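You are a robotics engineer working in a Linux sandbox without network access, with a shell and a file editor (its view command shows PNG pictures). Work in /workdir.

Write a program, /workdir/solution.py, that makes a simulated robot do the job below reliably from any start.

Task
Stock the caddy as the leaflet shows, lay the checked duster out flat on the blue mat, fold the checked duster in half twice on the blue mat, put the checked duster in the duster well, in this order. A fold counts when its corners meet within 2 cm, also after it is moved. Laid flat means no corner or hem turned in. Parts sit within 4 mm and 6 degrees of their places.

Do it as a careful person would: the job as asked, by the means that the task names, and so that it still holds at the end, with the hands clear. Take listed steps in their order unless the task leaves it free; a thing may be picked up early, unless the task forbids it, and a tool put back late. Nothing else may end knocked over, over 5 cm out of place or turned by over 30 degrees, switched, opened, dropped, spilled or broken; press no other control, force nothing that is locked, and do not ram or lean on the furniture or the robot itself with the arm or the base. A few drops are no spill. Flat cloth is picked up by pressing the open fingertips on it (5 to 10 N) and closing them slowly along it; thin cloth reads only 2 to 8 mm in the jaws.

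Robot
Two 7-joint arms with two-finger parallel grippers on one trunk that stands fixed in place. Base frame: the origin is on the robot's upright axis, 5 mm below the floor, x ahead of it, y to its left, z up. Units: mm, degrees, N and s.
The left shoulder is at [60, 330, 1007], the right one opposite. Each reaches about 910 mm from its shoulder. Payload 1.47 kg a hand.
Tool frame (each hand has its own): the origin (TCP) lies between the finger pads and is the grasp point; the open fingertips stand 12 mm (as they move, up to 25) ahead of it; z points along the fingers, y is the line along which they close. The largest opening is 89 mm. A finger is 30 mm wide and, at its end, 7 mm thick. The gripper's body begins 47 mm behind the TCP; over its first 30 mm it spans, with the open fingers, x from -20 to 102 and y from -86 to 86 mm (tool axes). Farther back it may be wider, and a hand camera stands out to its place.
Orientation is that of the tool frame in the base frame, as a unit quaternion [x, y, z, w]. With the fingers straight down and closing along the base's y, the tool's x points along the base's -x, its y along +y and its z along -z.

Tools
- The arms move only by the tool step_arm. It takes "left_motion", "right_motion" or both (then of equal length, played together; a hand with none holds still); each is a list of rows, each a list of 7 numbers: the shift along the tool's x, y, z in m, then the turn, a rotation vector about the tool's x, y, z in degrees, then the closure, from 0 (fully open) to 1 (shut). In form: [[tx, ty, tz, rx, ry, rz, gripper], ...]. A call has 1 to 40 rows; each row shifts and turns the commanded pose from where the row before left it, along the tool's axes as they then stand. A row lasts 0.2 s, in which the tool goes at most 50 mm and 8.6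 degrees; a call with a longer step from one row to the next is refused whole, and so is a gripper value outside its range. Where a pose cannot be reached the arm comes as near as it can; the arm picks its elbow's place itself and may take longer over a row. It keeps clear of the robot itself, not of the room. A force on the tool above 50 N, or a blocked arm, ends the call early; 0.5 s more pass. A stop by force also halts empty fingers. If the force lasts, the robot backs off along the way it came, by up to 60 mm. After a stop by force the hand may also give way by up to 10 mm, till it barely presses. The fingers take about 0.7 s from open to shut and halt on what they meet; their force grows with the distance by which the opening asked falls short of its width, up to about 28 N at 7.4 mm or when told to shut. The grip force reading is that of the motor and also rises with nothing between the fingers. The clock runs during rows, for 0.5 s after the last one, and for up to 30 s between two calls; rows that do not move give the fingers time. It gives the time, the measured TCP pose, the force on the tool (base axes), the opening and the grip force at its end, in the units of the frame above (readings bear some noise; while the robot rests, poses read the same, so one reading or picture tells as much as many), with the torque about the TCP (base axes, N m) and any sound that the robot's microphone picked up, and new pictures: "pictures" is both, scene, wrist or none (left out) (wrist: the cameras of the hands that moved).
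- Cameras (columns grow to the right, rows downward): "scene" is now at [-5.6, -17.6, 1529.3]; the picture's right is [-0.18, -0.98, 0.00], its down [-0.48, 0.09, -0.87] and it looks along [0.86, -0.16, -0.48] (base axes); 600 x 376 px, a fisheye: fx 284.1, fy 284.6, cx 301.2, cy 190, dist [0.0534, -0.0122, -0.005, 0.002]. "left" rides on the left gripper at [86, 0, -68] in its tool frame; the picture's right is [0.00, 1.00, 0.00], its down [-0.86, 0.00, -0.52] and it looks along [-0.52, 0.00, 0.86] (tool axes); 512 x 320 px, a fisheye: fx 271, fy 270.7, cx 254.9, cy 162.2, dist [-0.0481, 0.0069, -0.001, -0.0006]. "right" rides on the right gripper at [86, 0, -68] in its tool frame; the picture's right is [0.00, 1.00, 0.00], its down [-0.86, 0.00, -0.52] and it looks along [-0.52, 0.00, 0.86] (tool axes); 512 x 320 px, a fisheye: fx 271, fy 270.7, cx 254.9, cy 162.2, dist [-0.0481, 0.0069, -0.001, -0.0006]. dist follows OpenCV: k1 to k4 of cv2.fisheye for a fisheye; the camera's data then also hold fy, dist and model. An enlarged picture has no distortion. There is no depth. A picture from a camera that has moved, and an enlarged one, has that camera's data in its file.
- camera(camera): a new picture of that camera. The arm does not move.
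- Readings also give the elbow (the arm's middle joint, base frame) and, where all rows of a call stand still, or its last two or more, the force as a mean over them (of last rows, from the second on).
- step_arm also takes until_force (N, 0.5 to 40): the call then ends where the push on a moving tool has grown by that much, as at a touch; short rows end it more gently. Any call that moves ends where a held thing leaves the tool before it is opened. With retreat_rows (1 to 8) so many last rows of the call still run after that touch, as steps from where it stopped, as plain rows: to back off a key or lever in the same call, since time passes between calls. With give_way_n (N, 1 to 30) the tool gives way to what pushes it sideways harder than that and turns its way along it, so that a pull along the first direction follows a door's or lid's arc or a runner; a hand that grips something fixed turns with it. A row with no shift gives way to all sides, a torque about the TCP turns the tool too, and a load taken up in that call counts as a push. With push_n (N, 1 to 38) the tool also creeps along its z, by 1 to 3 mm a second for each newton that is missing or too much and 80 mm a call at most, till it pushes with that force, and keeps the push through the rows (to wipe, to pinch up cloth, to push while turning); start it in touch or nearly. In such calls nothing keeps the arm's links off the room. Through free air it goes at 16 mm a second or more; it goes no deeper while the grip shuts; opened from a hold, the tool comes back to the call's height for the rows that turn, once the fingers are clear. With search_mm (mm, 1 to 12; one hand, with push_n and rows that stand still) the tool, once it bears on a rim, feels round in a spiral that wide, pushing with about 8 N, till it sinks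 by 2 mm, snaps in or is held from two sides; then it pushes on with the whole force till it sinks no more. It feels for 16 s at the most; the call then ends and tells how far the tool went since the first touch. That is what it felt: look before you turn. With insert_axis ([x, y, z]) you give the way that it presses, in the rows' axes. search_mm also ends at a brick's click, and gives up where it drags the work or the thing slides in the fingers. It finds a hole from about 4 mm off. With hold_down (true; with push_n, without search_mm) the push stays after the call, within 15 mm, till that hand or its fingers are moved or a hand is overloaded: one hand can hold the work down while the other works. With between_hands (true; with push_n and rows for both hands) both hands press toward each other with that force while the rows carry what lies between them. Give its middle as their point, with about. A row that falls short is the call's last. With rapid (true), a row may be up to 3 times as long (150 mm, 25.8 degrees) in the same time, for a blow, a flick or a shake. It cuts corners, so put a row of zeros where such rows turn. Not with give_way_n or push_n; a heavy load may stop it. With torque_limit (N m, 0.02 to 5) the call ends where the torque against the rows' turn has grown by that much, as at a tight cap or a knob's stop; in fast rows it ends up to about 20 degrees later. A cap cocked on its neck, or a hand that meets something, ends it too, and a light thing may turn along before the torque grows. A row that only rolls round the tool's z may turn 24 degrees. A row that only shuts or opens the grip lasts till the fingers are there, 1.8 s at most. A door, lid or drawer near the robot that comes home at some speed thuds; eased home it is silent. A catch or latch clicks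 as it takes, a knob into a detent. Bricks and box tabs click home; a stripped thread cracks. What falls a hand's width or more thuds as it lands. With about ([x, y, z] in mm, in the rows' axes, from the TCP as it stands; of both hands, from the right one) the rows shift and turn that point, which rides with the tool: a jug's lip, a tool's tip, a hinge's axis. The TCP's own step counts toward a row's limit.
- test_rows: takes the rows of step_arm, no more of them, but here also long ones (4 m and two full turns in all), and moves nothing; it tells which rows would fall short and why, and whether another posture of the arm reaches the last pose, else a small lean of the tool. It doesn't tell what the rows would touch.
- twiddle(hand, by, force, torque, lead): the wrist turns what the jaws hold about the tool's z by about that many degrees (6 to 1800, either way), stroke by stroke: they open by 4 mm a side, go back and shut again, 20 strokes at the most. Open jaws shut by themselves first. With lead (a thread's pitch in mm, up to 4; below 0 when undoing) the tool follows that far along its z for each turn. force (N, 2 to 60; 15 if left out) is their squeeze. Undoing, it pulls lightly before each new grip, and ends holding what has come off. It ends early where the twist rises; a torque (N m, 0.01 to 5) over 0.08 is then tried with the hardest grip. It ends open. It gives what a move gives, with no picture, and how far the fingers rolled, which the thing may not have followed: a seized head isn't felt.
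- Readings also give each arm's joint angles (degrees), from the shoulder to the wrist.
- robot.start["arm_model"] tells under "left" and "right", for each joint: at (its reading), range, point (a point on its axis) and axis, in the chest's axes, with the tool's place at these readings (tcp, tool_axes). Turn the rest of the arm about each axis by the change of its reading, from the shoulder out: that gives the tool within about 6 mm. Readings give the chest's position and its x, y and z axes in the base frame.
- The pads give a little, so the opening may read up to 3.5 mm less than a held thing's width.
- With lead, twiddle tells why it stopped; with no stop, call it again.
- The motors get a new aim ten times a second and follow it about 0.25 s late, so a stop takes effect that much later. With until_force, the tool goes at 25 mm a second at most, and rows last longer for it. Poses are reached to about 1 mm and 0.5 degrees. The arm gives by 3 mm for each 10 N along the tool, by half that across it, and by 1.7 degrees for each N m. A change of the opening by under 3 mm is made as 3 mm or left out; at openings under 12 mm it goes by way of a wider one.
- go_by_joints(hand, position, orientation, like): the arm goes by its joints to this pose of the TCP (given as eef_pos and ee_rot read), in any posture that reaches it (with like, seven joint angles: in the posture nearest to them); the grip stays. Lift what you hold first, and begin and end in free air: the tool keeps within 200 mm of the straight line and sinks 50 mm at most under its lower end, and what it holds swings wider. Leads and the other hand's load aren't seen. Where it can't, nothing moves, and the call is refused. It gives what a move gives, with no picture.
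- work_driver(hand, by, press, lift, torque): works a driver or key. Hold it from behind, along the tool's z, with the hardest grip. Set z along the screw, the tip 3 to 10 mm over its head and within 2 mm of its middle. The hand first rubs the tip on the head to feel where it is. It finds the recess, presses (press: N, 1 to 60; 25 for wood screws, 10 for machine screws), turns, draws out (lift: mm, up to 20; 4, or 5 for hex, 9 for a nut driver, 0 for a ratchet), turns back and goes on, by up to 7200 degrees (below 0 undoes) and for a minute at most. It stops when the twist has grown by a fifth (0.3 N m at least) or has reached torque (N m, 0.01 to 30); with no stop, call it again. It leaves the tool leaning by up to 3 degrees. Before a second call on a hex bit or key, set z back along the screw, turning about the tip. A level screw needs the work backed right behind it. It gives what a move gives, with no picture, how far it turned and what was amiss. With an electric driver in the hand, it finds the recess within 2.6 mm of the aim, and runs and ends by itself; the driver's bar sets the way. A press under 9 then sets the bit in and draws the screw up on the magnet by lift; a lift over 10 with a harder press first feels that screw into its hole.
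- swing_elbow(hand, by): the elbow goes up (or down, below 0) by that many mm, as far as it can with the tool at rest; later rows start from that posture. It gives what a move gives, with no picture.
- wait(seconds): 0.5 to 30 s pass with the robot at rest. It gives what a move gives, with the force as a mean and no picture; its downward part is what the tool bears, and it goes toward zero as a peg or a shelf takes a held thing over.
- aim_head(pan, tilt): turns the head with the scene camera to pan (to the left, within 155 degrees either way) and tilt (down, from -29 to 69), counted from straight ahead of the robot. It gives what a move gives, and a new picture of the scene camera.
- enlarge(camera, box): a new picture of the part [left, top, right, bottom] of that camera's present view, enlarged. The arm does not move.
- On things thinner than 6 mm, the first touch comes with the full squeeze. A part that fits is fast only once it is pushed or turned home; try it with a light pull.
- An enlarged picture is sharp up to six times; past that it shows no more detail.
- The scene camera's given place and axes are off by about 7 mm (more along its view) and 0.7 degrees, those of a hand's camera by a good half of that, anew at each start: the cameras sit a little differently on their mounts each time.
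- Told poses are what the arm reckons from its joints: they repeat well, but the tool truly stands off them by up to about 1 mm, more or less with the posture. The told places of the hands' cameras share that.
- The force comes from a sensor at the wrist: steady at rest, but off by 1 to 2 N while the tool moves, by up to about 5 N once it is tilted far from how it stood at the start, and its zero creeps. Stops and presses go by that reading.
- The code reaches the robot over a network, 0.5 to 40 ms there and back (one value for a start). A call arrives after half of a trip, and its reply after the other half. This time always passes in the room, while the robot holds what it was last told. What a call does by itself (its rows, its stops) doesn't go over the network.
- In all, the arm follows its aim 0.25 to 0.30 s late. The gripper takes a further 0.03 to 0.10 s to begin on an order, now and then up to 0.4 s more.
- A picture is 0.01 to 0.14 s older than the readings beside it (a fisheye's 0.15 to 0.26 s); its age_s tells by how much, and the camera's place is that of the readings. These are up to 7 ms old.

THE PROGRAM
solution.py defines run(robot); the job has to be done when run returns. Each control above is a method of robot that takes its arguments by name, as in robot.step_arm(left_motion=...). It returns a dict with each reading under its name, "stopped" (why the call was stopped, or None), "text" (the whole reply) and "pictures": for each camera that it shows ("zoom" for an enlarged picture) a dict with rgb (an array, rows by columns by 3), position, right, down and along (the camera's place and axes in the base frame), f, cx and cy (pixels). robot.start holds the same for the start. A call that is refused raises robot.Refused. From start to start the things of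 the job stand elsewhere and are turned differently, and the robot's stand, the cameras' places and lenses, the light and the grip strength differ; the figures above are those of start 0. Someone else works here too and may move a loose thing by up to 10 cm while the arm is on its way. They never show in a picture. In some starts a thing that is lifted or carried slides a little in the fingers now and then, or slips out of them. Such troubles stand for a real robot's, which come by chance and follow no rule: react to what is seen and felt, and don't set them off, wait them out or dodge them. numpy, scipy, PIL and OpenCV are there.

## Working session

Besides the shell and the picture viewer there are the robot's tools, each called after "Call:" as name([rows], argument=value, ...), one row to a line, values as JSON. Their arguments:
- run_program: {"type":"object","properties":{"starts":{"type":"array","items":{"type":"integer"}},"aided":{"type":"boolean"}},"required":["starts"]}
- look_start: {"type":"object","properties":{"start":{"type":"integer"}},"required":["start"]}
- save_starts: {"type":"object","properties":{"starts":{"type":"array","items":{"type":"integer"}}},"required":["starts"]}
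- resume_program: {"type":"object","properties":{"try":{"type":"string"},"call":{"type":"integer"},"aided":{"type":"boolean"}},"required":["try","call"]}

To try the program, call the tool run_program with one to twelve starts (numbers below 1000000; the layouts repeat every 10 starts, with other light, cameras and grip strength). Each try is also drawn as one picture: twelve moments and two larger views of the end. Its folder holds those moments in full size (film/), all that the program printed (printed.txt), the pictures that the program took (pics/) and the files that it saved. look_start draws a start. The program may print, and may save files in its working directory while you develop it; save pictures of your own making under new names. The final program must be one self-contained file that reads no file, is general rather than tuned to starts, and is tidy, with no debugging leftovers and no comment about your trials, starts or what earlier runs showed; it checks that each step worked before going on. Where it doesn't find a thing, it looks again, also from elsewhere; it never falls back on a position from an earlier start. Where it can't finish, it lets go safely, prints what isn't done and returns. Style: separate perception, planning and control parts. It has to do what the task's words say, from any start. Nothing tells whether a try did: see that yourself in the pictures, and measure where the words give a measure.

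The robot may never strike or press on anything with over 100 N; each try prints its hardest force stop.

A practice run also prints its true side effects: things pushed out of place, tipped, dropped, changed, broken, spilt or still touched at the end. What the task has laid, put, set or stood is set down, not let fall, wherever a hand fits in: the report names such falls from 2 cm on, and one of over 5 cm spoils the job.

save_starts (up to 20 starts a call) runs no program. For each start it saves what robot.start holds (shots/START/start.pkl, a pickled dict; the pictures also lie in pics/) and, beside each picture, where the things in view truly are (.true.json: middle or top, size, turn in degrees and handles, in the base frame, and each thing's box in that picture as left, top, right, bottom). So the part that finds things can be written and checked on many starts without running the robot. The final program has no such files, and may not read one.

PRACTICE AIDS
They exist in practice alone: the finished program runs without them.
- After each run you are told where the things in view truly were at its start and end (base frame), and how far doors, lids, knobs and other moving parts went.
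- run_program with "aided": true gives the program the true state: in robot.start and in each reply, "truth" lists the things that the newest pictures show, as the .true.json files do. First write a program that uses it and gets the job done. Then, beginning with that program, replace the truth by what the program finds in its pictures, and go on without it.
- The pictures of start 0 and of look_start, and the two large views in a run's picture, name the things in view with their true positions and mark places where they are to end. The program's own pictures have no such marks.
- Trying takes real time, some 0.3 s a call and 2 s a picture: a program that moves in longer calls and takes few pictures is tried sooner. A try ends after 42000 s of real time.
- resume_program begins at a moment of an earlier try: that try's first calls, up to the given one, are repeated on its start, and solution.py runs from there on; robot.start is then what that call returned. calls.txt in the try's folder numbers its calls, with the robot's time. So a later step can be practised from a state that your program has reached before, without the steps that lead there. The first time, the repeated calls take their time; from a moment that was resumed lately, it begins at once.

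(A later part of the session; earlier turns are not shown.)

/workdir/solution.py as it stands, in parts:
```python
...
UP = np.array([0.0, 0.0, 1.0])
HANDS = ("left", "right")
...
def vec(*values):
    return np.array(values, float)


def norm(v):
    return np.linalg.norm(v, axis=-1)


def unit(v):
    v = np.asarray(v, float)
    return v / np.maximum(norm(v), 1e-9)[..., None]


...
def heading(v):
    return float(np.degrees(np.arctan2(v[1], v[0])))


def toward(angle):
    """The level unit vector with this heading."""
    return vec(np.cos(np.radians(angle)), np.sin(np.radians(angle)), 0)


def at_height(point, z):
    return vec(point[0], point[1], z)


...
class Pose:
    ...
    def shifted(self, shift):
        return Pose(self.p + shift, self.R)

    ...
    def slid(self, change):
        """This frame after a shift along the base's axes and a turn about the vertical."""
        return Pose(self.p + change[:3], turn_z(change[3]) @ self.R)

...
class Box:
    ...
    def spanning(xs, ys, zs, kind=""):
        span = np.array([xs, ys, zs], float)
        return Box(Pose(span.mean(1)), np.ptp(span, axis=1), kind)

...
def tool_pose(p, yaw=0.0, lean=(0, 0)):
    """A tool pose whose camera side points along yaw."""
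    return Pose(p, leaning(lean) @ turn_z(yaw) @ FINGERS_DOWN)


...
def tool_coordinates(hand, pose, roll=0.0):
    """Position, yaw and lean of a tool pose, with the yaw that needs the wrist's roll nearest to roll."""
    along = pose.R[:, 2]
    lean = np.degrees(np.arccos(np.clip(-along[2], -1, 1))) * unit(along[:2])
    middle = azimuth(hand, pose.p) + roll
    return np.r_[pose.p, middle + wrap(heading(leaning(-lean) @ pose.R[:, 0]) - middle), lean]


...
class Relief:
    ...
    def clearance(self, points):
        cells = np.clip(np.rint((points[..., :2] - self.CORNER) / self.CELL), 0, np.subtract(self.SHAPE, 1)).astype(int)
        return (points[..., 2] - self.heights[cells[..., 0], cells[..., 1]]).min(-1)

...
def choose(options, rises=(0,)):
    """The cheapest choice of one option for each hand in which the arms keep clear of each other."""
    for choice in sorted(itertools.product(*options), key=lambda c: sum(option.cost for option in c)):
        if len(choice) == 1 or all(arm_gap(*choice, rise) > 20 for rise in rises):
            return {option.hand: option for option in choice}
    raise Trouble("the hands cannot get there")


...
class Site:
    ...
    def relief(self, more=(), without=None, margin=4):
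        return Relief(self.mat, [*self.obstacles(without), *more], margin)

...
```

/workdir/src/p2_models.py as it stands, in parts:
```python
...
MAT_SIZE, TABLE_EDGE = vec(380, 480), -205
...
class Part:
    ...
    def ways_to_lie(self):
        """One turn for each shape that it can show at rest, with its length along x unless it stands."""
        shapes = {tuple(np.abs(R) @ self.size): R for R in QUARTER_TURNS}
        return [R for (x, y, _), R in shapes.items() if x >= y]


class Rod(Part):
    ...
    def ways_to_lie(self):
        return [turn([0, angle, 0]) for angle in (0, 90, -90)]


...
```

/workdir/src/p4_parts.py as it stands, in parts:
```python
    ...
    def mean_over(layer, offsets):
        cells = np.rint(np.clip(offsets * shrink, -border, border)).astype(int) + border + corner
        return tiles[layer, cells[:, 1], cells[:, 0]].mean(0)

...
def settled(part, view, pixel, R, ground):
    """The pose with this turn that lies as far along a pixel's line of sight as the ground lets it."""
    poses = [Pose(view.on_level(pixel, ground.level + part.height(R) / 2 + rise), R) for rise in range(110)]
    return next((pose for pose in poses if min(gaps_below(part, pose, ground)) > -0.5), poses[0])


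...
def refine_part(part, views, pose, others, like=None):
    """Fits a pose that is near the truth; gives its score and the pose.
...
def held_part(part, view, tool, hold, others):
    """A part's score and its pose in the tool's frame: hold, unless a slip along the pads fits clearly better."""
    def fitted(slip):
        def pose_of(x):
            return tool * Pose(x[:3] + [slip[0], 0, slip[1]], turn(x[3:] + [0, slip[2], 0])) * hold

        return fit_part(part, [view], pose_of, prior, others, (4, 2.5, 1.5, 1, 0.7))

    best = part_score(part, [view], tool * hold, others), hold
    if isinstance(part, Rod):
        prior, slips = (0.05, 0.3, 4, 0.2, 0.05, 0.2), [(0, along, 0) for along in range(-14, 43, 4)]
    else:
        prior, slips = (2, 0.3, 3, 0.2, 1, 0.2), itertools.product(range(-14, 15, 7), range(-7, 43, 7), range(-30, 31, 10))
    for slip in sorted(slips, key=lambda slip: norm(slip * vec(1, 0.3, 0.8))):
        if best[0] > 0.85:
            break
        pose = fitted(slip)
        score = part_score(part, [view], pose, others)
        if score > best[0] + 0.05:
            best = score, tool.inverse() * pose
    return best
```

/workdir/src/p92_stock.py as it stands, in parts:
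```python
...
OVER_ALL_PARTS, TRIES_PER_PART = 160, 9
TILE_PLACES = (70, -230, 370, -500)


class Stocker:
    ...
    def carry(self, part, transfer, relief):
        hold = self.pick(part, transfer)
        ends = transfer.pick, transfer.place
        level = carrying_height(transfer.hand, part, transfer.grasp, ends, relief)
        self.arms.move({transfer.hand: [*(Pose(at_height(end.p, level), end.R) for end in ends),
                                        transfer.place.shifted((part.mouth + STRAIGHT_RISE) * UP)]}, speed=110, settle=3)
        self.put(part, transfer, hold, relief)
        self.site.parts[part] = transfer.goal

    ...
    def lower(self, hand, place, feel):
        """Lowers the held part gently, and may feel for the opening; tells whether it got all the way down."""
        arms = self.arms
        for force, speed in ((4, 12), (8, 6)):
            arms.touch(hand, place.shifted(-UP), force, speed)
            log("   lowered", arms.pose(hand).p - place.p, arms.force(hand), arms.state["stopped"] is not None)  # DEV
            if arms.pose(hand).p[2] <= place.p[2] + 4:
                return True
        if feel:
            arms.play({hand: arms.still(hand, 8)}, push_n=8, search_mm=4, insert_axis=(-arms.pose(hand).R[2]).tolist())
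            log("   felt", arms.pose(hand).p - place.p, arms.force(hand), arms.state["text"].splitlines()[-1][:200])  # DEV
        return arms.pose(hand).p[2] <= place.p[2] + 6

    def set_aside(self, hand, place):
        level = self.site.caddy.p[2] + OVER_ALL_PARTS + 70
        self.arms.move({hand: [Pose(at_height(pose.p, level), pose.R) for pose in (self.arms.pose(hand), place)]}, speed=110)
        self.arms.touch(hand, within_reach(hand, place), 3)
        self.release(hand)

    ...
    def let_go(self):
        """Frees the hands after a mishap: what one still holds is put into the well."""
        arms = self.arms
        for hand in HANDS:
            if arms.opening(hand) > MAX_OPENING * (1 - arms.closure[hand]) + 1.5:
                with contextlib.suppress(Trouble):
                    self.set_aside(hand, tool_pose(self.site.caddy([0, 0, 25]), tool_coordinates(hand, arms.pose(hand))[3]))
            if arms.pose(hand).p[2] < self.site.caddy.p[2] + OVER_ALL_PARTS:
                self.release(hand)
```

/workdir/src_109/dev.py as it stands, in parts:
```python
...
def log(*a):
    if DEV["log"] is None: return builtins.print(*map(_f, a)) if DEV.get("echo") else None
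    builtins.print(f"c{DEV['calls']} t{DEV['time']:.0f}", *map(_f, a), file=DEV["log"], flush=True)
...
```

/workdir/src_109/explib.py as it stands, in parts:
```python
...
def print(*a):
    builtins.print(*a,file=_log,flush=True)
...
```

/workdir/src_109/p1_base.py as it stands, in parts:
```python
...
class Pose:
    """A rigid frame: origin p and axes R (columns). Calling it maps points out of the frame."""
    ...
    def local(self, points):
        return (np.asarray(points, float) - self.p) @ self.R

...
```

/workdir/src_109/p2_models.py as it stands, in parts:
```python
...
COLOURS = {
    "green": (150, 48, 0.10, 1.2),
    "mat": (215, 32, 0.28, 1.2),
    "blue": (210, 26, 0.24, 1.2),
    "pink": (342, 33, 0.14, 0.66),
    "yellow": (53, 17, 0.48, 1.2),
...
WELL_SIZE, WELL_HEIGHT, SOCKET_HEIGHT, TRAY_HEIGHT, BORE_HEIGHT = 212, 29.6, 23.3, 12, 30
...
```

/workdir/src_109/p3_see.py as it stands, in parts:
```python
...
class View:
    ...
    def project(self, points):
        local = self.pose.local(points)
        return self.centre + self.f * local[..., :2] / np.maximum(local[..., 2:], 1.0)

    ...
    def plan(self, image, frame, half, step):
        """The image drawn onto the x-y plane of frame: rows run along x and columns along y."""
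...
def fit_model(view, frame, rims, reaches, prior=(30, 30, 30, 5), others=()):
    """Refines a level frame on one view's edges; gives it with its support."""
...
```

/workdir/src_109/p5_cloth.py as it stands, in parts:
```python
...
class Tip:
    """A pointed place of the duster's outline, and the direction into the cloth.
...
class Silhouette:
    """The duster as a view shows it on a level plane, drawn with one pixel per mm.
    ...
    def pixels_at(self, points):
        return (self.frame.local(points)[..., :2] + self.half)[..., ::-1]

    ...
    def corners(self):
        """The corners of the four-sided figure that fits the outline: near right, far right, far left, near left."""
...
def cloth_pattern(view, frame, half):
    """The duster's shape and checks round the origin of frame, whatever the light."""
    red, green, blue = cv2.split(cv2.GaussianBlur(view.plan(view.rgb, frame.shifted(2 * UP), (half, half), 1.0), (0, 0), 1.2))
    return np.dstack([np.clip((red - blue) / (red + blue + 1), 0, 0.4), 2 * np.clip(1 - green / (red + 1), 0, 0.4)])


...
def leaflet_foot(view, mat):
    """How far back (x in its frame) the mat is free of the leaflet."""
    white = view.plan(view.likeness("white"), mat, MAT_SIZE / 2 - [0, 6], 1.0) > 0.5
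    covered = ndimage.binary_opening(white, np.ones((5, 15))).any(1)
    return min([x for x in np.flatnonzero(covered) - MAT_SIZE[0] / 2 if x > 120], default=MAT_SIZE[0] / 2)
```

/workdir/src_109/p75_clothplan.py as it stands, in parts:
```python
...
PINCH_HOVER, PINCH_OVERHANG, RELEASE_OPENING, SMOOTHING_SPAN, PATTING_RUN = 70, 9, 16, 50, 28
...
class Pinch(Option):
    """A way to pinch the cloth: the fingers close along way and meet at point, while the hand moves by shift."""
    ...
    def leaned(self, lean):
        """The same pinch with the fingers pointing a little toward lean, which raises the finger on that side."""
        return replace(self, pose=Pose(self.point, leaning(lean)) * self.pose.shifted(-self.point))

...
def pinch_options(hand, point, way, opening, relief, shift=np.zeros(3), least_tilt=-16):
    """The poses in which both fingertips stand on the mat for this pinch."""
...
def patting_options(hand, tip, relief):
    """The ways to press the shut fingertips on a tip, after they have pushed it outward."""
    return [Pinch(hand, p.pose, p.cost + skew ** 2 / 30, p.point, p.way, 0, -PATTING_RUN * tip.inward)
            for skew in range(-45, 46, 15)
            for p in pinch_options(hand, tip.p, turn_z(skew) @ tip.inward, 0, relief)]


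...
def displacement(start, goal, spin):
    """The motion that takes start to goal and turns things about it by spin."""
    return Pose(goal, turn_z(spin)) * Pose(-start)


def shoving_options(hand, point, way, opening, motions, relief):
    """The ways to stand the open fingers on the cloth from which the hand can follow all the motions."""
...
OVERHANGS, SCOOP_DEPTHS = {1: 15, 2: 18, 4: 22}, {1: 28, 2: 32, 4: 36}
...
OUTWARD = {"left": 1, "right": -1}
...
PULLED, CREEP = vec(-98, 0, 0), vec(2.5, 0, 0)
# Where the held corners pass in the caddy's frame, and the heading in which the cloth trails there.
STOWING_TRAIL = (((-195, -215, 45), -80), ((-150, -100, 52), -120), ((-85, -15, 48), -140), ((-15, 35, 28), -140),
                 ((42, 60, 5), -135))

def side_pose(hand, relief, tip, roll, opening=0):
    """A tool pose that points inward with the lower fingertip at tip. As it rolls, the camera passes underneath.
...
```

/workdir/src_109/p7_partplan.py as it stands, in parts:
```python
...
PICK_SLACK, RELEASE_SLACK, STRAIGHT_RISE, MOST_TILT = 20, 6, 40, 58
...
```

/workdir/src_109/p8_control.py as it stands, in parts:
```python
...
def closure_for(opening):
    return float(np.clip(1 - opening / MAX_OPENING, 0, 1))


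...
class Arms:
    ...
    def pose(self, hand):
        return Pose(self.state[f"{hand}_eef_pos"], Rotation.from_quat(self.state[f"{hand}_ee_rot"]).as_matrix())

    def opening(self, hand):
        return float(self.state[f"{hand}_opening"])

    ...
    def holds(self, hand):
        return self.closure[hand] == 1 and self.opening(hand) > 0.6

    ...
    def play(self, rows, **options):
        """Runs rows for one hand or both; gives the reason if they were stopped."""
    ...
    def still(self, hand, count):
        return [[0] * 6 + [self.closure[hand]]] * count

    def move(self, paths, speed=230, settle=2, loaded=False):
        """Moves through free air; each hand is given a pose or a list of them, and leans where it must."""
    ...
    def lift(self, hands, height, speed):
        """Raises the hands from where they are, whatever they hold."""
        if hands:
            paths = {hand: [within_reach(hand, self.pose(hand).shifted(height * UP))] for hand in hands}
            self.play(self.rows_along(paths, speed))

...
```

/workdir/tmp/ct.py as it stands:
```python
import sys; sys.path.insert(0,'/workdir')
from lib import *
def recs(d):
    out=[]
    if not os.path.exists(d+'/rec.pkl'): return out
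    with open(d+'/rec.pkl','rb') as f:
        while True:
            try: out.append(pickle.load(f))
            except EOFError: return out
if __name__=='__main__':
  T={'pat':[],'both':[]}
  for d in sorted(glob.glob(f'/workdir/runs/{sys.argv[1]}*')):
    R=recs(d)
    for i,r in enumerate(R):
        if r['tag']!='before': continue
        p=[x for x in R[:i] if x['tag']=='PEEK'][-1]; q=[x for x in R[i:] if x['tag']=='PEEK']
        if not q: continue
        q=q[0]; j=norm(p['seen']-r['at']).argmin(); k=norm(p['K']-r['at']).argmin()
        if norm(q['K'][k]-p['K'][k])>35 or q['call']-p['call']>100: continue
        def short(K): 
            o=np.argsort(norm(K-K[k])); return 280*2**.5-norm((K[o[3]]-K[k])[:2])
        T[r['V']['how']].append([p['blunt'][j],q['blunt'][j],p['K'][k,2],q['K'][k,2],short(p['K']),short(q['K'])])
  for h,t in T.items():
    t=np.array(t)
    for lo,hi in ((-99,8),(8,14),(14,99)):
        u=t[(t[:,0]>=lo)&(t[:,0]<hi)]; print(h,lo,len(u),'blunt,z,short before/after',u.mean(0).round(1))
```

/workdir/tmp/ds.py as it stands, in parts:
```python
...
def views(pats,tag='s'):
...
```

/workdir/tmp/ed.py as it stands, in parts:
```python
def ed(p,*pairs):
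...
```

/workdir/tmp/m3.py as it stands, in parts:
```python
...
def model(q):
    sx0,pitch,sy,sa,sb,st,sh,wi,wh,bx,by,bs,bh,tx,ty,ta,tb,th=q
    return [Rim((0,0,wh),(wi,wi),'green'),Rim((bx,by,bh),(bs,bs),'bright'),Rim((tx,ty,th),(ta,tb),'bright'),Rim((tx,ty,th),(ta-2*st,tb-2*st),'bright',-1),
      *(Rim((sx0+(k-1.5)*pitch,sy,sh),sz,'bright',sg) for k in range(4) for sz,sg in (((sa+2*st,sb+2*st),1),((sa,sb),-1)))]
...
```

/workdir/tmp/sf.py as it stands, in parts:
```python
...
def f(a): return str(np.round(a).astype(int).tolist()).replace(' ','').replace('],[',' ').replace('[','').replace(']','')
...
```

```bash
cd /workdir && cat tmp/wl2.py | head -30; cat exp/f5.py; cat src/p5_cloth.py | grep -v "# DEV"
```

```text
import sys; sys.path.insert(0,'/workdir/tmp')
from sf import *
ims=[]
for d in sorted(sum((glob.glob(f'/workdir/runs/{a}*') for a in sys.argv[1].split(',')),[])):
    for r in recs(d):
        if r['tag']!='WELL': continue
        v=lv(d.split('/')[-1],r['n']); K=tk(v)
        S=Silhouette(v,v.caddy,(WELL_SIZE/2,)*2)
        im=np.clip(v.plan(v.raw,v.caddy,(120,120),1.0),0,255).astype(np.uint8)[::-1,::-1][:240,:240].copy()
        cv2.putText(im,f"{d[-3:]} {norm(K[:,None]-K).max():.0f} {r['open']} {S.share*4:.2f} r{S.raggedness():.0f}",(3,14),0,.5,(255,255,255)); ims.append(im)
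while len(ims)%6 and len(ims)>6: ims.append(ims[0]*0)
cv2.imwrite('/workdir/tmp/a.png',np.vstack([np.hstack(ims[i:i+6]) for i in range(0,len(ims),6)])[...,::-1])
_run = run
def main(robot):
    DEV["shots"] = ("shut",); _run(robot); log("DONE")
run = guarded(main)


# ======================================================================================
# Perception: the duster
# ======================================================================================

@dataclass
class Tip:
    """A pointed place of the duster's outline, and the direction into the cloth.

    bluntness is how much is missing of a square point, and lopsidedness how far the cloth behind it lies to its
    left. trueness is how well the checks there suit a corner.
    """
    p: np.ndarray
    inward: np.ndarray
    bluntness: float = 0.0
    lopsidedness: float = 0.0
    trueness: float = 1.0

    @property
    def apex(self):
        """Where the very corner is to be expected, which a curled tip does not show."""
        return self.p + 0.7 * self.lopsidedness * np.cross(UP, self.inward) - np.clip(self.bluntness / 5, 0, 2.5) * self.inward


class Silhouette:
    """The duster as a view shows it on a level plane, drawn with one pixel per mm.

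    It is looked for within half (x, y) of the frame's origin, where nothing else has so much warmth of colour.
    What has less than least_light of its brightness is the floor. Of several patches the largest counts, or else
    the one that is nearest to near.
    """

    def __init__(self, view, frame, half, least_warmth=0.25, least_light=0.0, near=None):
        self.view, self.frame, self.half = view, frame, np.asarray(half, float)
        self.rgb = view.plan(view.rgb, frame.shifted(2 * UP), self.half, 1.0)
        red, green, blue = cv2.split(cv2.GaussianBlur(self.rgb, (0, 0), 0.9))
        warmth = (red - blue - 3) / (red + blue + 1)
        warm = (warmth > least_warmth) & (red > 0.8 * green)
        warm &= red >= least_light * np.percentile(red[warm], 95) if warm.any() else False
        warm = cv2.morphologyEx(warm.astype(np.uint8), cv2.MORPH_OPEN, np.ones((3, 3), np.uint8))
        warm = cv2.morphologyEx(warm, cv2.MORPH_CLOSE, cv2.getStructuringElement(cv2.MORPH_ELLIPSE, (9, 9)))
        contours = cv2.findContours(warm, cv2.RETR_EXTERNAL, cv2.CHAIN_APPROX_NONE)[0]
        merit = cv2.contourArea if near is None else lambda c: cv2.pointPolygonTest(c, self.pixels_at(near).tolist(), True)
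        contour = max((c for c in contours if cv2.contourArea(c) > 80), key=merit, default=np.zeros((1, 1, 2), np.int32))
        self.share = cv2.contourArea(contour) / DUSTER_SIZE ** 2
        self.mask = cv2.drawContours(np.zeros_like(warm), [contour], -1, 1, -1)
        self.warmth = float(np.median(warmth[self.mask > 0]))
        self.outline = self.points_at(even_loop(contour[:, 0].astype(float)))
        self.middle = self.outline.mean(0)
        self.weave = weave_directions(green / (red + 1), self.mask)
        self.checks = red_lines(green / (red + 1), self.mask)

    def points_at(self, pixels):
        return self.frame(np.insert(pixels[..., ::-1] - self.half, 2, 0, axis=-1))

    def pixels_at(self, points):
        return (self.frame.local(points)[..., :2] + self.half)[..., ::-1]

    def tip_at(self, index):
        ahead, behind = (self.outline[(index + s * np.arange(20, 45)) % len(self.outline)].mean(0) for s in (1, -1))
        point = self.outline[index]
        return Tip(point, unit(np.cross(UP, unit(ahead - point) - unit(behind - point))),
                   trueness=self.corner_likeness(point, heading(ahead - point), heading(behind - point)))

    def corner_likeness(self, point, first, second):
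        """How well the red lines match those of a corner whose hems leave point with about these headings."""
        grid = np.array(list(itertools.product(np.arange(5, 76, 2.5), repeat=2)))
        weights = np.exp(-norm(grid / 78) ** 2)
        weights /= weights.sum()

        def standardised(values):
            values = values - (values @ weights)[..., None]
            return values / np.sqrt(values ** 2 @ weights + 1e-4)[..., None]

        ideal = standardised(np.exp(-(wrap(grid - CHECK_MARGIN, CHECK_PITCH) / 5.6) ** 2).max(1))
        grids = grid + np.array(list(itertools.product(range(-8, 9, 4), repeat=2)))[:, None]
        hems = [[toward(first + a), toward(second + b)] for a, b in itertools.product((-10, 0, 10), repeat=2)]
        seen = sample(self.checks, self.pixels_at(point + grids @ np.array(hems)[:, None]))
        return float((standardised(seen) * ideal @ weights).max())

    def tips(self, arm=22):
        """The places where the outline turns outward by more than 30 degrees."""
        ahead, behind = (unit(np.roll(self.outline, -k, 0) - self.outline) for k in (arm, -arm))
        bend = np.degrees(np.arctan2(np.cross(-behind, ahead)[:, 2], np.sum(-behind * ahead, -1)))
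        peaks = np.flatnonzero((bend > 30) & (bend == ndimage.maximum_filter1d(bend, 2 * arm, mode="wrap")))
        return [self.tip_at(index) for index in peaks]

    def extreme(self, way):
        return self.tip_at((self.outline @ way).argmax())

    def inner_points(self):
        """Points well within the outline, the innermost first."""
        depths = cv2.distanceTransform(self.mask, cv2.DIST_L2, 3)[::12, ::12]
        return self.points_at(12.0 * np.argwhere(depths > 12)[np.argsort(-depths[depths > 12]), ::-1])

    def refind(self, tip, reach):
        """The tip as this view shows it: the outline's outermost point near there, or None."""
        offset = self.outline - tip.p
        outward = -offset @ tip.inward - 0.3 * np.abs(offset @ np.cross(UP, tip.inward))
        best = np.where(norm(offset) < reach + 5, outward, -np.inf).argmax()
        if norm(offset[best]) >= reach:
            return None
        depths, asides = np.arange(5, 50, 2.0), np.arange(-90, 91)
        across = self.outline[best] + depths[:, None, None] * tip.inward + np.outer(asides, np.cross(UP, tip.inward))
        cloth = sample(self.mask.astype(np.float32), self.pixels_at(across))
        widths = cloth.sum(1) + 1e-6
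        return Tip(self.outline[best], tip.inward, float(np.median((widths / 2 - depths)[depths >= 25])),
                   float(np.mean((cloth @ asides / widths)[depths < 20])))

    def corners(self):
        """The corners of the four-sided figure that fits the outline: near right, far right, far left, near left."""
        points = self.frame.local(self.outline)[:, :2].astype(np.float32)
        quad = cv2.boxPoints(cv2.minAreaRect(points))
        quad = quad[::-1] if cv2.contourArea(quad, oriented=True) < 0 else quad
        for _ in range(3):
            lines = [fit_side(points, a, b) for a, b in zip(quad, np.roll(quad, -1, 0))]
            crossings = np.cross(np.roll(lines, 1, 0), lines)
            if np.abs(crossings[:, 2]).min() > 0.5:
                quad = crossings[:, :2] / crossings[:, 2:]
        quad = self.frame(np.insert(np.roll(quad, -quad.sum(1).argmin(), 0), 2, 0, axis=1))
        return [Tip(q, unit(unit(a - q) + unit(b - q))) for q, a, b in zip(quad, np.roll(quad, 1, 0), np.roll(quad, -1, 0))]

    def quad(self):
        return np.array([corner.p for corner in self.corners])

    def sides(self):
        """The lengths of the right, far, left and near side."""
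        return norm(np.roll(self.quad(), -1, 0) - self.quad())

    def skew(self):
        """How far the near and the far side are turned against the frame."""
        return heading([-1, -1, 1, 1] @ self.quad()) - 90 - self.frame.yaw

    def gaps(self, points):
        """How far points lie from the outline."""
        return norm(np.asarray(points)[:, None] - self.outline[::2]).min(1)

    def raggedness(self):
        """The greatest distance from the sides of the four-sided figure to the outline."""
        quad = self.quad()
        return float(self.gaps(np.linspace(quad, np.roll(quad, -1, 0), 30)[3:-3].reshape(-1, 3)).max())

    def lies_open(self):
        """A hem that is turned in shortens two sides, or leaves a bay in the outline."""
        return self.share > 0.95 and self.sides().min() > DUSTER_SIZE - 12 and self.raggedness() < 12

    def has_layers(self, layers):
        """Whether the outline is that of the duster, neatly laid in so many layers."""
        return 0.9 < self.share * layers < 1.24 and self.raggedness() < 28

    def hem_likeness(self, a, b):
        """How well the stretch between two tips passes for a whole hem: from corner to corner along the checks."""
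        length, line = norm(b.p - a.p), np.linspace(a.p, b.p, 60)
        inward = unit(np.cross(UP, b.p - a.p))
        inward *= np.sign(inward @ (self.middle - a.p))
        weave = sample(self.weave, self.pixels_at(line[:, None] + np.arange(8, 50, 2)[:, None] * inward)).reshape(-1, 2)
        aligned = weave.sum(0) @ toward(4 * (heading(b.p - a.p) - self.frame.yaw))[:2] / (norm(weave).sum() + 1e-9)
        depths = (self.outline - a.p) @ inward
        jutting = np.ptp(self.outline[depths < 60] @ unit(b.p - a.p)) - length - depths.min()
        return (2 * (a.trueness + b.trueness) + 1.2 * aligned - jutting / 70
                + min(length, DUSTER_SIZE) / 150 - max(length - DUSTER_SIZE - 15, 0) / 16)


def even_loop(pixels):
    """A closed contour, smoothed and spaced by one pixel; it runs anticlockwise as seen from above."""
    smooth = ndimage.gaussian_filter1d(pixels, 1.5, axis=0, mode="wrap")
    if cv2.contourArea(smooth.astype(np.float32), oriented=True) > 0:
        smooth = smooth[::-1]
    closed = np.vstack([smooth, smooth[:1]])
    along = np.r_[0, np.cumsum(norm(np.diff(closed, axis=0)))]
    return np.stack([np.interp(np.arange(max(along[-1], 1)), along, values) for values in closed.T], -1)


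def fit_side(points, a, b):
    """The line (in homogeneous form) through the points along the middle of the stretch from a to b."""
    way = unit(b - a)
    along, across = (points - a) @ way / max(norm(b - a), 1), (points - a) @ [-way[1], way[0]]
    near = points[(np.abs(along - 0.5) < 0.36) & (np.abs(across) < 45)]
    dx, dy, x, y = cv2.fitLine(near, cv2.DIST_HUBER, 0, 0.01, 0.01).ravel() if len(near) > 10 else (*way, *a)
    return vec(-dy, dx, x * dy - y * dx)


def weave_directions(greenness, mask):
    """For each pixel a vector at four times the heading of the red lines there, as long as they are strong."""
    slope = ndimage.gaussian_filter(greenness, 1.5, order=(1, 0)) + 1j * ndimage.gaussian_filter(greenness, 1.5, order=(0, 1))
    fourfold = slope ** 4 / (np.abs(slope) ** 2 + 1e-12) * cv2.erode(mask, np.ones((11, 11), np.uint8))
    return np.dstack([fourfold.real, fourfold.imag]).astype(np.float32)


def red_lines(greenness, mask):
    """For each pixel of the cloth how red it is, from 0 on the yellow ground to 1 on the lines."""
    inside = cv2.erode(mask, np.ones((5, 5), np.uint8)) > 0
    red, yellow = np.percentile(greenness[inside] if inside.any() else greenness, [4, 60])
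    redness = np.clip((yellow - greenness) / (yellow - red + 1e-6), 0, 1) * inside
    return cv2.GaussianBlur(redness.astype(np.float32), (0, 0), 2.5)


def cloth_pattern(view, frame, half):
    """The duster's shape and checks round the origin of frame, whatever the light."""
    red, green, blue = cv2.split(cv2.GaussianBlur(view.plan(view.rgb, frame.shifted(2 * UP), (half, half), 1.0), (0, 0), 1.2))
    return np.dstack([np.clip((red - blue) / (red + blue + 1), 0, 0.4), 2 * np.clip(1 - green / (red + 1), 0, 0.4)])


def follow_corner(corner, before, after, shift, reach=30):
    """Where a corner has got to between two views, having moved by about shift."""
    frame = Pose(corner.p + 14 * corner.inward)
    likeness = cv2.matchTemplate(cloth_pattern(after, frame.shifted(shift), 26 + reach), cloth_pattern(before, frame, 26),
                                 cv2.TM_CCOEFF_NORMED)
    if likeness.max() < 0.85:
        raise Trouble("a corner of the duster was lost from sight")
    return corner.apex + shift + [*np.subtract(np.unravel_index(likeness.argmax(), likeness.shape), reach), 0]


def leaflet_foot(view, mat):
    """How far back (x in its frame) the mat is free of the leaflet."""
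    white = view.plan(view.likeness("white"), mat, MAT_SIZE / 2 - [0, 6], 1.0) > 0.5
    covered = ndimage.binary_opening(white, np.ones((5, 15))).any(1)
    return min([x for x in np.flatnonzero(covered) - MAT_SIZE[0] / 2 if x > 120], default=MAT_SIZE[0] / 2)
```

```bash
cd /workdir && cat > tmp/ft.py <<'E'
import sys; sys.path.insert(0,'/workdir/tmp')
from sf import *
out=[]
for d in sorted(glob.glob('/workdir/runs/*')):
    r=os.path.basename(d)
    if int(r[:3])<90 or not os.path.exists(d+'/log.txt'): continue
    L=[l for l in open(d+'/log.txt') if ' LOOK ' in l]
    if not L or 'STOCKED' not in open(d+'/log.txt').read(): continue
    v=lv(r,int(L[0].split()[3])); f=[]
    for t in (.24,.28):
        COLOURS['white']=(0,360,-1,t); v.likenesses.clear(); f.append(leaflet_foot(v,v.mat))
    s=v.plan(v.saturation,v.mat*Pose([130,0,0]),(8,230),1.0)
    ext=''
    if int(r[:3])==109:
        for q in recs(d):
            if q['tag']=='WELL':
                w=lv(r,q['n']); o=w.caddy.local(Silhouette(w,w.caddy,(WELL_SIZE/2,)*2).outline); ext=(o.min(0)[:2].round(),o.max(0)[:2].round())
    out.append((f[0]-f[1],round(float(np.percentile(s,5)),2)))
    if ext: print(r,f,ext)
print(sorted(out,key=lambda o:o[1])[:8], max(abs(o[0]) for o in out))
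E
python3 tmp/ft.py; grep -v "# DEV" src/p[0-9]*.py | awk -F: '{f=$1; sub(/^[^:]*:/,""); if (length($0)>120) print f": "$0}'
```

```text
109_start130 [np.float64(143.0), np.float64(142.0)] (array([-68., -83.]), array([91., 79.]))
109_start132 [np.float64(166.0), np.float64(166.0)] (array([-66., -97.]), array([91., 74.]))
109_start133 [np.float64(190.0), np.float64(190.0)] (array([-67., -88.]), array([102.,  84.]))
109_start134 [np.float64(190.0), np.float64(190.0)] (array([-60., -87.]), array([95., 74.]))
109_start135 [np.float64(179.0), np.float64(179.0)] (array([-67., -86.]), array([89., 79.]))
109_start136 [np.float64(190.0), np.float64(190.0)] (array([-73., -89.]), array([92., 75.]))
109_start137 [np.float64(181.0), np.float64(180.0)] (array([-58., -97.]), array([101.,  71.]))
109_start138 [np.float64(190.0), np.float64(190.0)] (array([-74., -93.]), array([106.,  90.]))
109_start139 [np.float64(190.0), np.float64(190.0)] (array([-56., -89.]), array([106.,  73.]))
109_start141 [np.float64(159.0), np.float64(158.0)] (array([-48., -94.]), array([106.,  70.]))
109_start143 [np.float64(190.0), np.float64(190.0)] (array([-70., -78.]), array([90., 77.]))
[(np.float64(0.0), 0.32), (np.float64(0.0), 0.34), (np.float64(0.0), 0.34), (np.float64(0.0), 0.34), (np.float64(0.0), 0.36), (np.float64(0.0), 0.37), (np.float64(1.0), 0.37), (np.float64(0.0), 0.37)] 1.0
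src/p2_models.py: MAT_MODEL = Model([Box.spanning((-190, 100), (-240, 240), (-0.1, 0), "mat"), Box.spanning((100, 125), (-260, 260), (-0.1, 0))],
src/p3_see.py:         cv2.fillConvexPoly(owner, cv2.convexHull((16 * (shadows[k] - low)[:, ::-1] / step).astype(np.int32)), k, shift=4)
src/p3_see.py:         fits.append(fit_model(view, guess.slid(vec(*shift, 0, 0)), model.rims, (5, 3, 2) if any(shift) else (8, 5, 3, 2)))
src/p4_parts.py:     return np.mean([fill for fill, _ in matches]) * np.average(np.interp(darkness, (0.05, 0.35), (0.5, 1)), weights=areas)
src/p4_parts.py:         return [turn_z(yaw) @ turn([*tilt, 0]) @ R for R in part.ways_to_lie() for yaw in range(0, 180, 12) for tilt in tilts]
src/p4_parts.py:             edges = mean_over(np.rint(np.arctan2(normals[:, 1], normals[:, 0]) * 12 / np.pi).astype(int) % 12, pixels - pixel)
src/p4_parts.py:         return refine_part(part, views, settled(part, views[0], views[0].project(pose.p), pose.R, ground), others, like=pose)
src/p4_parts.py:         prior, slips = (2, 0.3, 3, 0.2, 1, 0.2), itertools.product(range(-14, 15, 7), range(-7, 43, 7), range(-30, 31, 10))
src/p5_cloth.py:         return self.p + 0.7 * self.lopsidedness * np.cross(UP, self.inward) - np.clip(self.bluntness / 5, 0, 2.5) * self.inward
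src/p5_cloth.py:         merit = cv2.contourArea if near is None else lambda c: cv2.pointPolygonTest(c, self.pixels_at(near).tolist(), True)
src/p5_cloth.py:         contour = max((c for c in contours if cv2.contourArea(c) > 80), key=merit, default=np.zeros((1, 1, 2), np.int32))
src/p5_cloth.py:         return [Tip(q, unit(unit(a - q) + unit(b - q))) for q, a, b in zip(quad, np.roll(quad, 1, 0), np.roll(quad, -1, 0))]
src/p5_cloth.py:     slope = ndimage.gaussian_filter(greenness, 1.5, order=(1, 0)) + 1j * ndimage.gaussian_filter(greenness, 1.5, order=(0, 1))
src/p5_cloth.py:     red, green, blue = cv2.split(cv2.GaussianBlur(view.plan(view.rgb, frame.shifted(2 * UP), (half, half), 1.0), (0, 0), 1.2))
src/p5_cloth.py:     likeness = cv2.matchTemplate(cloth_pattern(after, frame.shifted(shift), 26 + reach), cloth_pattern(before, frame, 26),
src/p75_clothplan.py:         for pinch in pinch_options(hand, tip.p + 7 * tip.inward + (depth - 7) * way, way, opening, relief, opening / 2 * way):
src/p75_clothplan.py:         options += [Pinch(hand, p.pose, p.cost + skew ** 2 / 30, p.point, p.way, 0, shift + 1.5 * UP).leaned(3.5 * p.way)
src/p75_clothplan.py:         options = [pinch for way in range(0, 180, 45) for pinch in pinch_options("left", point, toward(way), 40, relief)]
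src/p75_clothplan.py:     return {hand: [side_pose(hand, relief, place + vec(x, OUTWARD[hand] * y, z), roll, opening) for x, y, z, roll in stations]
src/p75_clothplan.py:         paths[hand] = [side_pose(hand, relief, start + share * span + [0, -OUTWARD[hand], z * norm(span) / mean_span], roll)
src/p7_partplan.py:         self.tilts = np.min([np.where(relief.clearance(spun(corners)) > 1, np.degrees(np.arccos(-0.9999 * ways @ spun.R[2])), 180)
src/p8_control.py:         """Moves slowly toward a pose, or through a list of them, until the hand meets this force; tells whether it did."""
src/p8_control.py:             self.play({hand: [[0] * 6 + [closure_for(self.opening(hand) + 3.5)], *self.still(hand, 2)] for hand in slack})
src/p92_stock.py:         for hand, spots in (("left", ((-150, 0), (50, 0), (50, 280), (-150, 280))), ("right", ((-150, -260), (30, -260)))):
src/p92_stock.py:                                         transfer.place.shifted((part.mouth + STRAIGHT_RISE) * UP)]}, speed=110, settle=3)
src/p92_stock.py:         """Whether the hand's camera shows how the part sits, and its pose in the tool's frame: hold, unless it has slid."""
src/p92_stock.py:         self.arms.move({hand: [Pose(at_height(pose.p, level), pose.R) for pose in (self.arms.pose(hand), place)]}, speed=110)
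src/p92_stock.py:                     self.set_aside(hand, tool_pose(self.site.caddy([0, 0, 25]), tool_coordinates(hand, arms.pose(hand))[3]))
src/p94_duster.py:             return Silhouette(view, self.mat * Pose([TABLE_EDGE + 35, -4, 0]), (90, MAT_SIZE[1] / 2 + 10), 0.25, 0.5, near)
src/p94_duster.py:         presses = choose([[press for hand in crew for press in shoving_options(hand, point, self.left, opening, motions, self.relief)]
src/p94_duster.py:         arms.lift([hand for hand in HANDS if not arms.holds(hand) and arms.pose(hand).p[2] < self.mat.p[2] + 180], 170, 120)
src/p94_duster.py:         """Measures the corners closely and smooths blunt ones; gives the sheet and, if all of them show, the corners."""
src/p94_duster.py:         """Slides the cloth until its near corners jut out over the table's edge; gives the head's view and its corners."""
src/p94_duster.py:         goal = self.mat([TABLE_EDGE - OVERHANGS[layers], min(self.mat.local(middle)[1], 170 - norm(left - right) / 2), 0])
src/p94_duster.py:         pull = displacement(free.mean(0), pulled.mean(0) + CREEP, heading(pulled[0] - pulled[1]) - heading(free[0] - free[1]))
src/p94_duster.py:         presses = choose([pinch_options(hand, end - OUTWARD[hand] * 48 * along + 10 * np.cross(along, UP), along, 60, self.relief)
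```

```bash
cd /workdir && python3 - <<'E'
import sys; sys.path.insert(0,'tmp')
from ed import ed
ed('p2_models.py','''"mat"), Box.spanning((100, 125), (-260, 260), (-0.1, 0))],
''','''"mat"),
                   Box.spanning((100, 125), (-260, 260), (-0.1, 0))],
''')
ed('p3_see.py','''        cv2.fillConvexPoly(owner, cv2.convexHull((16 * (shadows[k] - low)[:, ::-1] / step).astype(np.int32)), k, shift=4)
''','''        cells = 16 * (shadows[k] - low)[:, ::-1] / step
        cv2.fillConvexPoly(owner, cv2.convexHull(cells.astype(np.int32)), k, shift=4)
''','''        fits.append(fit_model(view, guess.slid(vec(*shift, 0, 0)), model.rims, (5, 3, 2) if any(shift) else (8, 5, 3, 2)))
''','''        reaches = (5, 3, 2) if any(shift) else (8, 5, 3, 2)
        fits.append(fit_model(view, guess.slid(vec(*shift, 0, 0)), model.rims, reaches))
''')
ed('p4_parts.py','''    return np.mean([fill for fill, _ in matches]) * np.average(np.interp(darkness, (0.05, 0.35), (0.5, 1)), weights=areas)
''','''    marking = np.average(np.interp(darkness, (0.05, 0.35), (0.5, 1)), weights=areas)
    return marking * np.mean([fill for fill, _ in matches])
''',''' for R in part.ways_to_lie() for yaw in range(0, 180, 12) for tilt in tilts]
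''',''' for R in part.ways_to_lie() for yaw in range(0, 180, 12)
                for tilt in tilts]
''','''            edges = mean_over(np.rint(np.arctan2(normals[:, 1], normals[:, 0]) * 12 / np.pi).astype(int) % 12, pixels - pixel)
''','''            twelfths = np.rint(np.arctan2(normals[:, 1], normals[:, 0]) * 12 / np.pi).astype(int)
            edges = mean_over(twelfths % 12, pixels - pixel)
''','''        return refine_part(part, views, settled(part, views[0], views[0].project(pose.p), pose.R, ground), others, like=pose)
''','''        start = settled(part, views[0], views[0].project(pose.p), pose.R, ground)
        return refine_part(part, views, start, others, like=pose)
''','''        prior, slips = (0.05, 0.3, 4, 0.2, 0.05, 0.2), [(0, along, 0) for along in range(-14, 43, 4)]
''','''        prior = 0.05, 0.3, 4, 0.2, 0.05, 0.2
        slips = [(0, along, 0) for along in range(-14, 43, 4)]
''','''        prior, slips = (2, 0.3, 3, 0.2, 1, 0.2), itertools''','''        prior = 2, 0.3, 3, 0.2, 1, 0.2
        slips = itertools''')
ed('p5_cloth.py','''        return self.p + 0.7 * self.lopsidedness * np.cross(UP, self.inward) - np.clip(self.bluntness / 5, 0, 2.5) * self.inward
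''','''        aside, outward = 0.7 * self.lopsidedness, np.clip(self.bluntness / 5, 0, 2.5)
        return self.p + aside * np.cross(UP, self.inward) - outward * self.inward
''','''        merit = cv2.contourArea if near is None else lambda c: cv2.pointPolygonTest(c, self.pixels_at(near).tolist(), True)
        contour = max((c for c in contours if cv2.contourArea(c) > 80), key=merit, default=np.zeros((1, 1, 2), np.int32))
''','''        contour = max((c for c in contours if cv2.contourArea(c) > 80), key=lambda c: self.merit(c, near),
                      default=np.zeros((1, 1, 2), np.int32))
''','''    def points_at(self, pixels):''','''    def merit(self, contour, near):
        if near is None:
            return cv2.contourArea(contour)
        return cv2.pointPolygonTest(contour, self.pixels_at(near).tolist(), True)

    def points_at(self, pixels):''',
'''        return [Tip(q, unit(unit(a - q) + unit(b - q))) for q, a, b in zip(quad, np.roll(quad, 1, 0), np.roll(quad, -1, 0))]
''','''        inward = unit(unit(np.roll(quad, 1, 0) - quad) + unit(np.roll(quad, -1, 0) - quad))
        return list(map(Tip, quad, inward))
''','''    slope = ndimage.gaussian_filter(greenness, 1.5, order=(1, 0)) + 1j * ndimage.gaussian_filter(greenness, 1.5, order=(0, 1))
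''','''    along_x, along_y = (ndimage.gaussian_filter(greenness, 1.5, order=order) for order in ((1, 0), (0, 1)))
    slope = along_x + 1j * along_y
''','''    red, green, blue = cv2.split(cv2.GaussianBlur(view.plan(view.rgb, frame.shifted(2 * UP), (half, half), 1.0), (0, 0), 1.2))
''','''    rgb = view.plan(view.rgb, frame.shifted(2 * UP), (half, half), 1.0)
    red, green, blue = cv2.split(cv2.GaussianBlur(rgb, (0, 0), 1.2))
''','''26 + reach), cloth_pattern(before, frame, 26),
                                 cv2.TM''','''26 + reach),
                                 cloth_pattern(before, frame, 26), cv2.TM''')
ed('p75_clothplan.py','''        for pinch in pinch_options(hand, tip.p + 7 * tip.inward + (depth - 7) * way, way, opening, relief, opening / 2 * way):
''','''        point = tip.p + 7 * tip.inward + (depth - 7) * way
        for pinch in pinch_options(hand, point, way, opening, relief, opening / 2 * way):
''','''        options += [Pinch(hand, p.pose, p.cost + skew ** 2 / 30, p.point, p.way, 0, shift + 1.5 * UP).leaned(3.5 * p.way)
''','''        options += [replace(p, cost=p.cost + skew ** 2 / 30, opening=0, shift=shift + 1.5 * UP).leaned(3.5 * p.way)
''','''    return [Pinch(hand, p.pose, p.cost + skew ** 2 / 30, p.point, p.way, 0, -PATTING_RUN * tip.inward)
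''','''    return [replace(p, cost=p.cost + skew ** 2 / 30, shift=-PATTING_RUN * tip.inward)
''','''        options = [pinch for way in range(0, 180, 45) for pinch in pinch_options("left", point, toward(way), 40, relief)]
''','''        options = [p for way in range(0, 180, 45) for p in pinch_options("left", point, toward(way), 40, relief)]
''','''roll, opening) for x, y, z, roll in stations]
            for hand, place in places.items()}''','''roll, opening)
                   for x, y, z, roll in stations] for hand, place in places.items()}''',
'''        paths[hand] = [side_pose(hand, relief, start + share * span + [0, -OUTWARD[hand], z * norm(span) / mean_span], roll)
''','''        scale = norm(span) / mean_span
        paths[hand] = [side_pose(hand, relief, start + share * span + [0, -OUTWARD[hand], scale * z], roll)
''','((-15, 35, 28), -140)','((-20, 37, 28), -140)','((42, 60, 5), -135)','((32, 63, 5), -135)')
ed('p7_partplan.py','''        self.tilts = np.min([np.where(relief.clearance(spun(corners)) > 1, np.degrees(np.arccos(-0.9999 * ways @ spun.R[2])), 180)
                             for spun in self.spun], axis=0)
''','''        downward = [np.where(relief.clearance(spun(corners)) > 1, -ways @ spun.R[2], -1) for spun in self.spun]
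        self.tilts = np.degrees(np.arccos(0.9999 * np.max(downward, axis=0)))
''')
ed('p8_control.py','"""Moves slowly toward a pose, or through a list of them, until the hand meets this force; tells whether it did."""','"""Moves slowly to a pose, or through a list of them, until the hand meets this force; tells whether it did."""',
'''            self.play({hand: [[0] * 6 + [closure_for(self.opening(hand) + 3.5)], *self.still(hand, 2)] for hand in slack})
''','''            self.play({hand: [[0] * 6 + [closure_for(self.opening(hand) + 3.5)], *self.still(hand, 2)]
                       for hand in slack})
''')
ed('p92_stock.py','''TILE_PLACES = (70, -230, 370, -500)
''','''# Where the head's camera and the hands' cameras look for the parts, in the caddy's frame.
TILE_PLACES = (70, -230, 370, -500)
SWEEP_SPOTS = {"left": ((-150, 0), (50, 0), (50, 280), (-150, 280)), "right": ((-150, -260), (30, -260))}
''','''        for hand, spots in (("left", ((-150, 0), (50, 0), (50, 280), (-150, 280))), ("right", ((-150, -260), (30, -260)))):
''','''        for hand, spots in SWEEP_SPOTS.items():
''','''        self.arms.move({transfer.hand: [*(Pose(at_height(end.p, level), end.R) for end in ends),
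                                        transfer.place.shifted((part.mouth + STRAIGHT_RISE) * UP)]}, speed=110, settle=3)
''','''        path = [Pose(at_height(end.p, level), end.R) for end in ends]
        path.append(transfer.place.shifted((part.mouth + STRAIGHT_RISE) * UP))
        self.arms.move({transfer.hand: path}, speed=110, settle=3)
''','''"""Whether the hand's camera shows how the part sits, and its pose in the tool's frame: hold, unless it has slid."""''',
'''"""Whether the hand's camera shows the part, and its pose in the tool's frame: hold, unless it has slid."""''',
'''        self.arms.move({hand: [Pose(at_height(pose.p, level), pose.R) for pose in (self.arms.pose(hand), place)]}, speed=110)
''','''        path = [Pose(at_height(pose.p, level), pose.R) for pose in (self.arms.pose(hand), place)]
        self.arms.move({hand: path}, speed=110)
''','''                with contextlib.suppress(Trouble):
                    self.set_aside(hand, tool_pose(self.site.caddy([0, 0, 25]), tool_coordinates(hand, arms.pose(hand))[3]))
''','''                yaw = tool_coordinates(hand, arms.pose(hand))[3]
                with contextlib.suppress(Trouble):
                    self.set_aside(hand, tool_pose(self.site.caddy([0, 0, 25]), yaw))
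''')
ed('p94_duster.py','''            return Silhouette(view, self.mat * Pose([TABLE_EDGE + 35, -4, 0]), (90, MAT_SIZE[1] / 2 + 10), 0.25, 0.5, near)
''','''            frame = self.mat * Pose([TABLE_EDGE + 35, -4, 0])
            return Silhouette(view, frame, (90, MAT_SIZE[1] / 2 + 10), least_light=0.5, near=near)
''','''        presses = choose([[press for hand in crew for press in shoving_options(hand, point, self.left, opening, motions, self.relief)]
''','''        presses = choose([[press for hand in crew
                           for press in shoving_options(hand, point, self.left, opening, motions, self.relief)]
''','''        arms = self.arms
        arms.lift([hand for hand in HANDS if not arms.holds(hand) and arms.pose(hand).p[2] < self.mat.p[2] + 180], 170, 120)
''','''        arms, level = self.arms, self.mat.p[2] + 180
        arms.lift([hand for hand in HANDS if not arms.holds(hand) and arms.pose(hand).p[2] < level], 170, 120)
''','"""Measures the corners closely and smooths blunt ones; gives the sheet and, if all of them show, the corners."""','"""Measures the corners closely and smooths blunt ones; gives the sheet and, if all four show, the corners."""',
'''"""Slides the cloth until its near corners jut out over the table's edge; gives the head's view and its corners."""''','''"""Slides the cloth until its near hem juts out over the table's edge; gives the head's view and the corners."""''',
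'''        goal = self.mat([TABLE_EDGE - OVERHANGS[layers], min(self.mat.local(middle)[1], 170 - norm(left - right) / 2), 0])
''','''        side = min(self.mat.local(middle)[1], 170 - norm(left - right) / 2)
        goal = self.mat([TABLE_EDGE - OVERHANGS[layers], side, 0])
''','''        pull = displacement(free.mean(0), pulled.mean(0) + CREEP, heading(pulled[0] - pulled[1]) - heading(free[0] - free[1]))
''','''        spin = heading(pulled[0] - pulled[1]) - heading(free[0] - free[1])
        pull = displacement(free.mean(0), pulled.mean(0) + CREEP, spin)
''','''        presses = choose([pinch_options(hand, end - OUTWARD[hand] * 48 * along + 10 * np.cross(along, UP), along, 60, self.relief)
                          for hand, end in zip(HANDS, (left, right))])
''','''        points = np.array([left - 48 * along, right + 48 * along]) + 10 * np.cross(along, UP)
        presses = choose([pinch_options(hand, point, along, 60, self.relief) for hand, point in zip(HANDS, points)])
''')
E
./build.sh final; awk 'length>120' solution.py; timeout 500 python3 tmp/sweep.py 2>&1 | tail -8; ./build.sh exp/f5.py
```

```text
2672 solution.py
735 -335 0 [] [11.  0.]
735 -335 0 [] [11.  0.]
735 -335 7 [] [-1. -0.]
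735 -335 7 [] [-1. -0.]
755 -335 0 [] [17.  0.]
755 -335 0 [] [17.  0.]
755 -335 7 [] [-0. -6.]
755 -335 7 [] [  0. -12.]
2823 solution.py
```

```bash
cd /workdir && timeout 500 python3 tmp/sweep.py 2>&1 | grep -v "\[\] " | head
```

```text
(no output)
```

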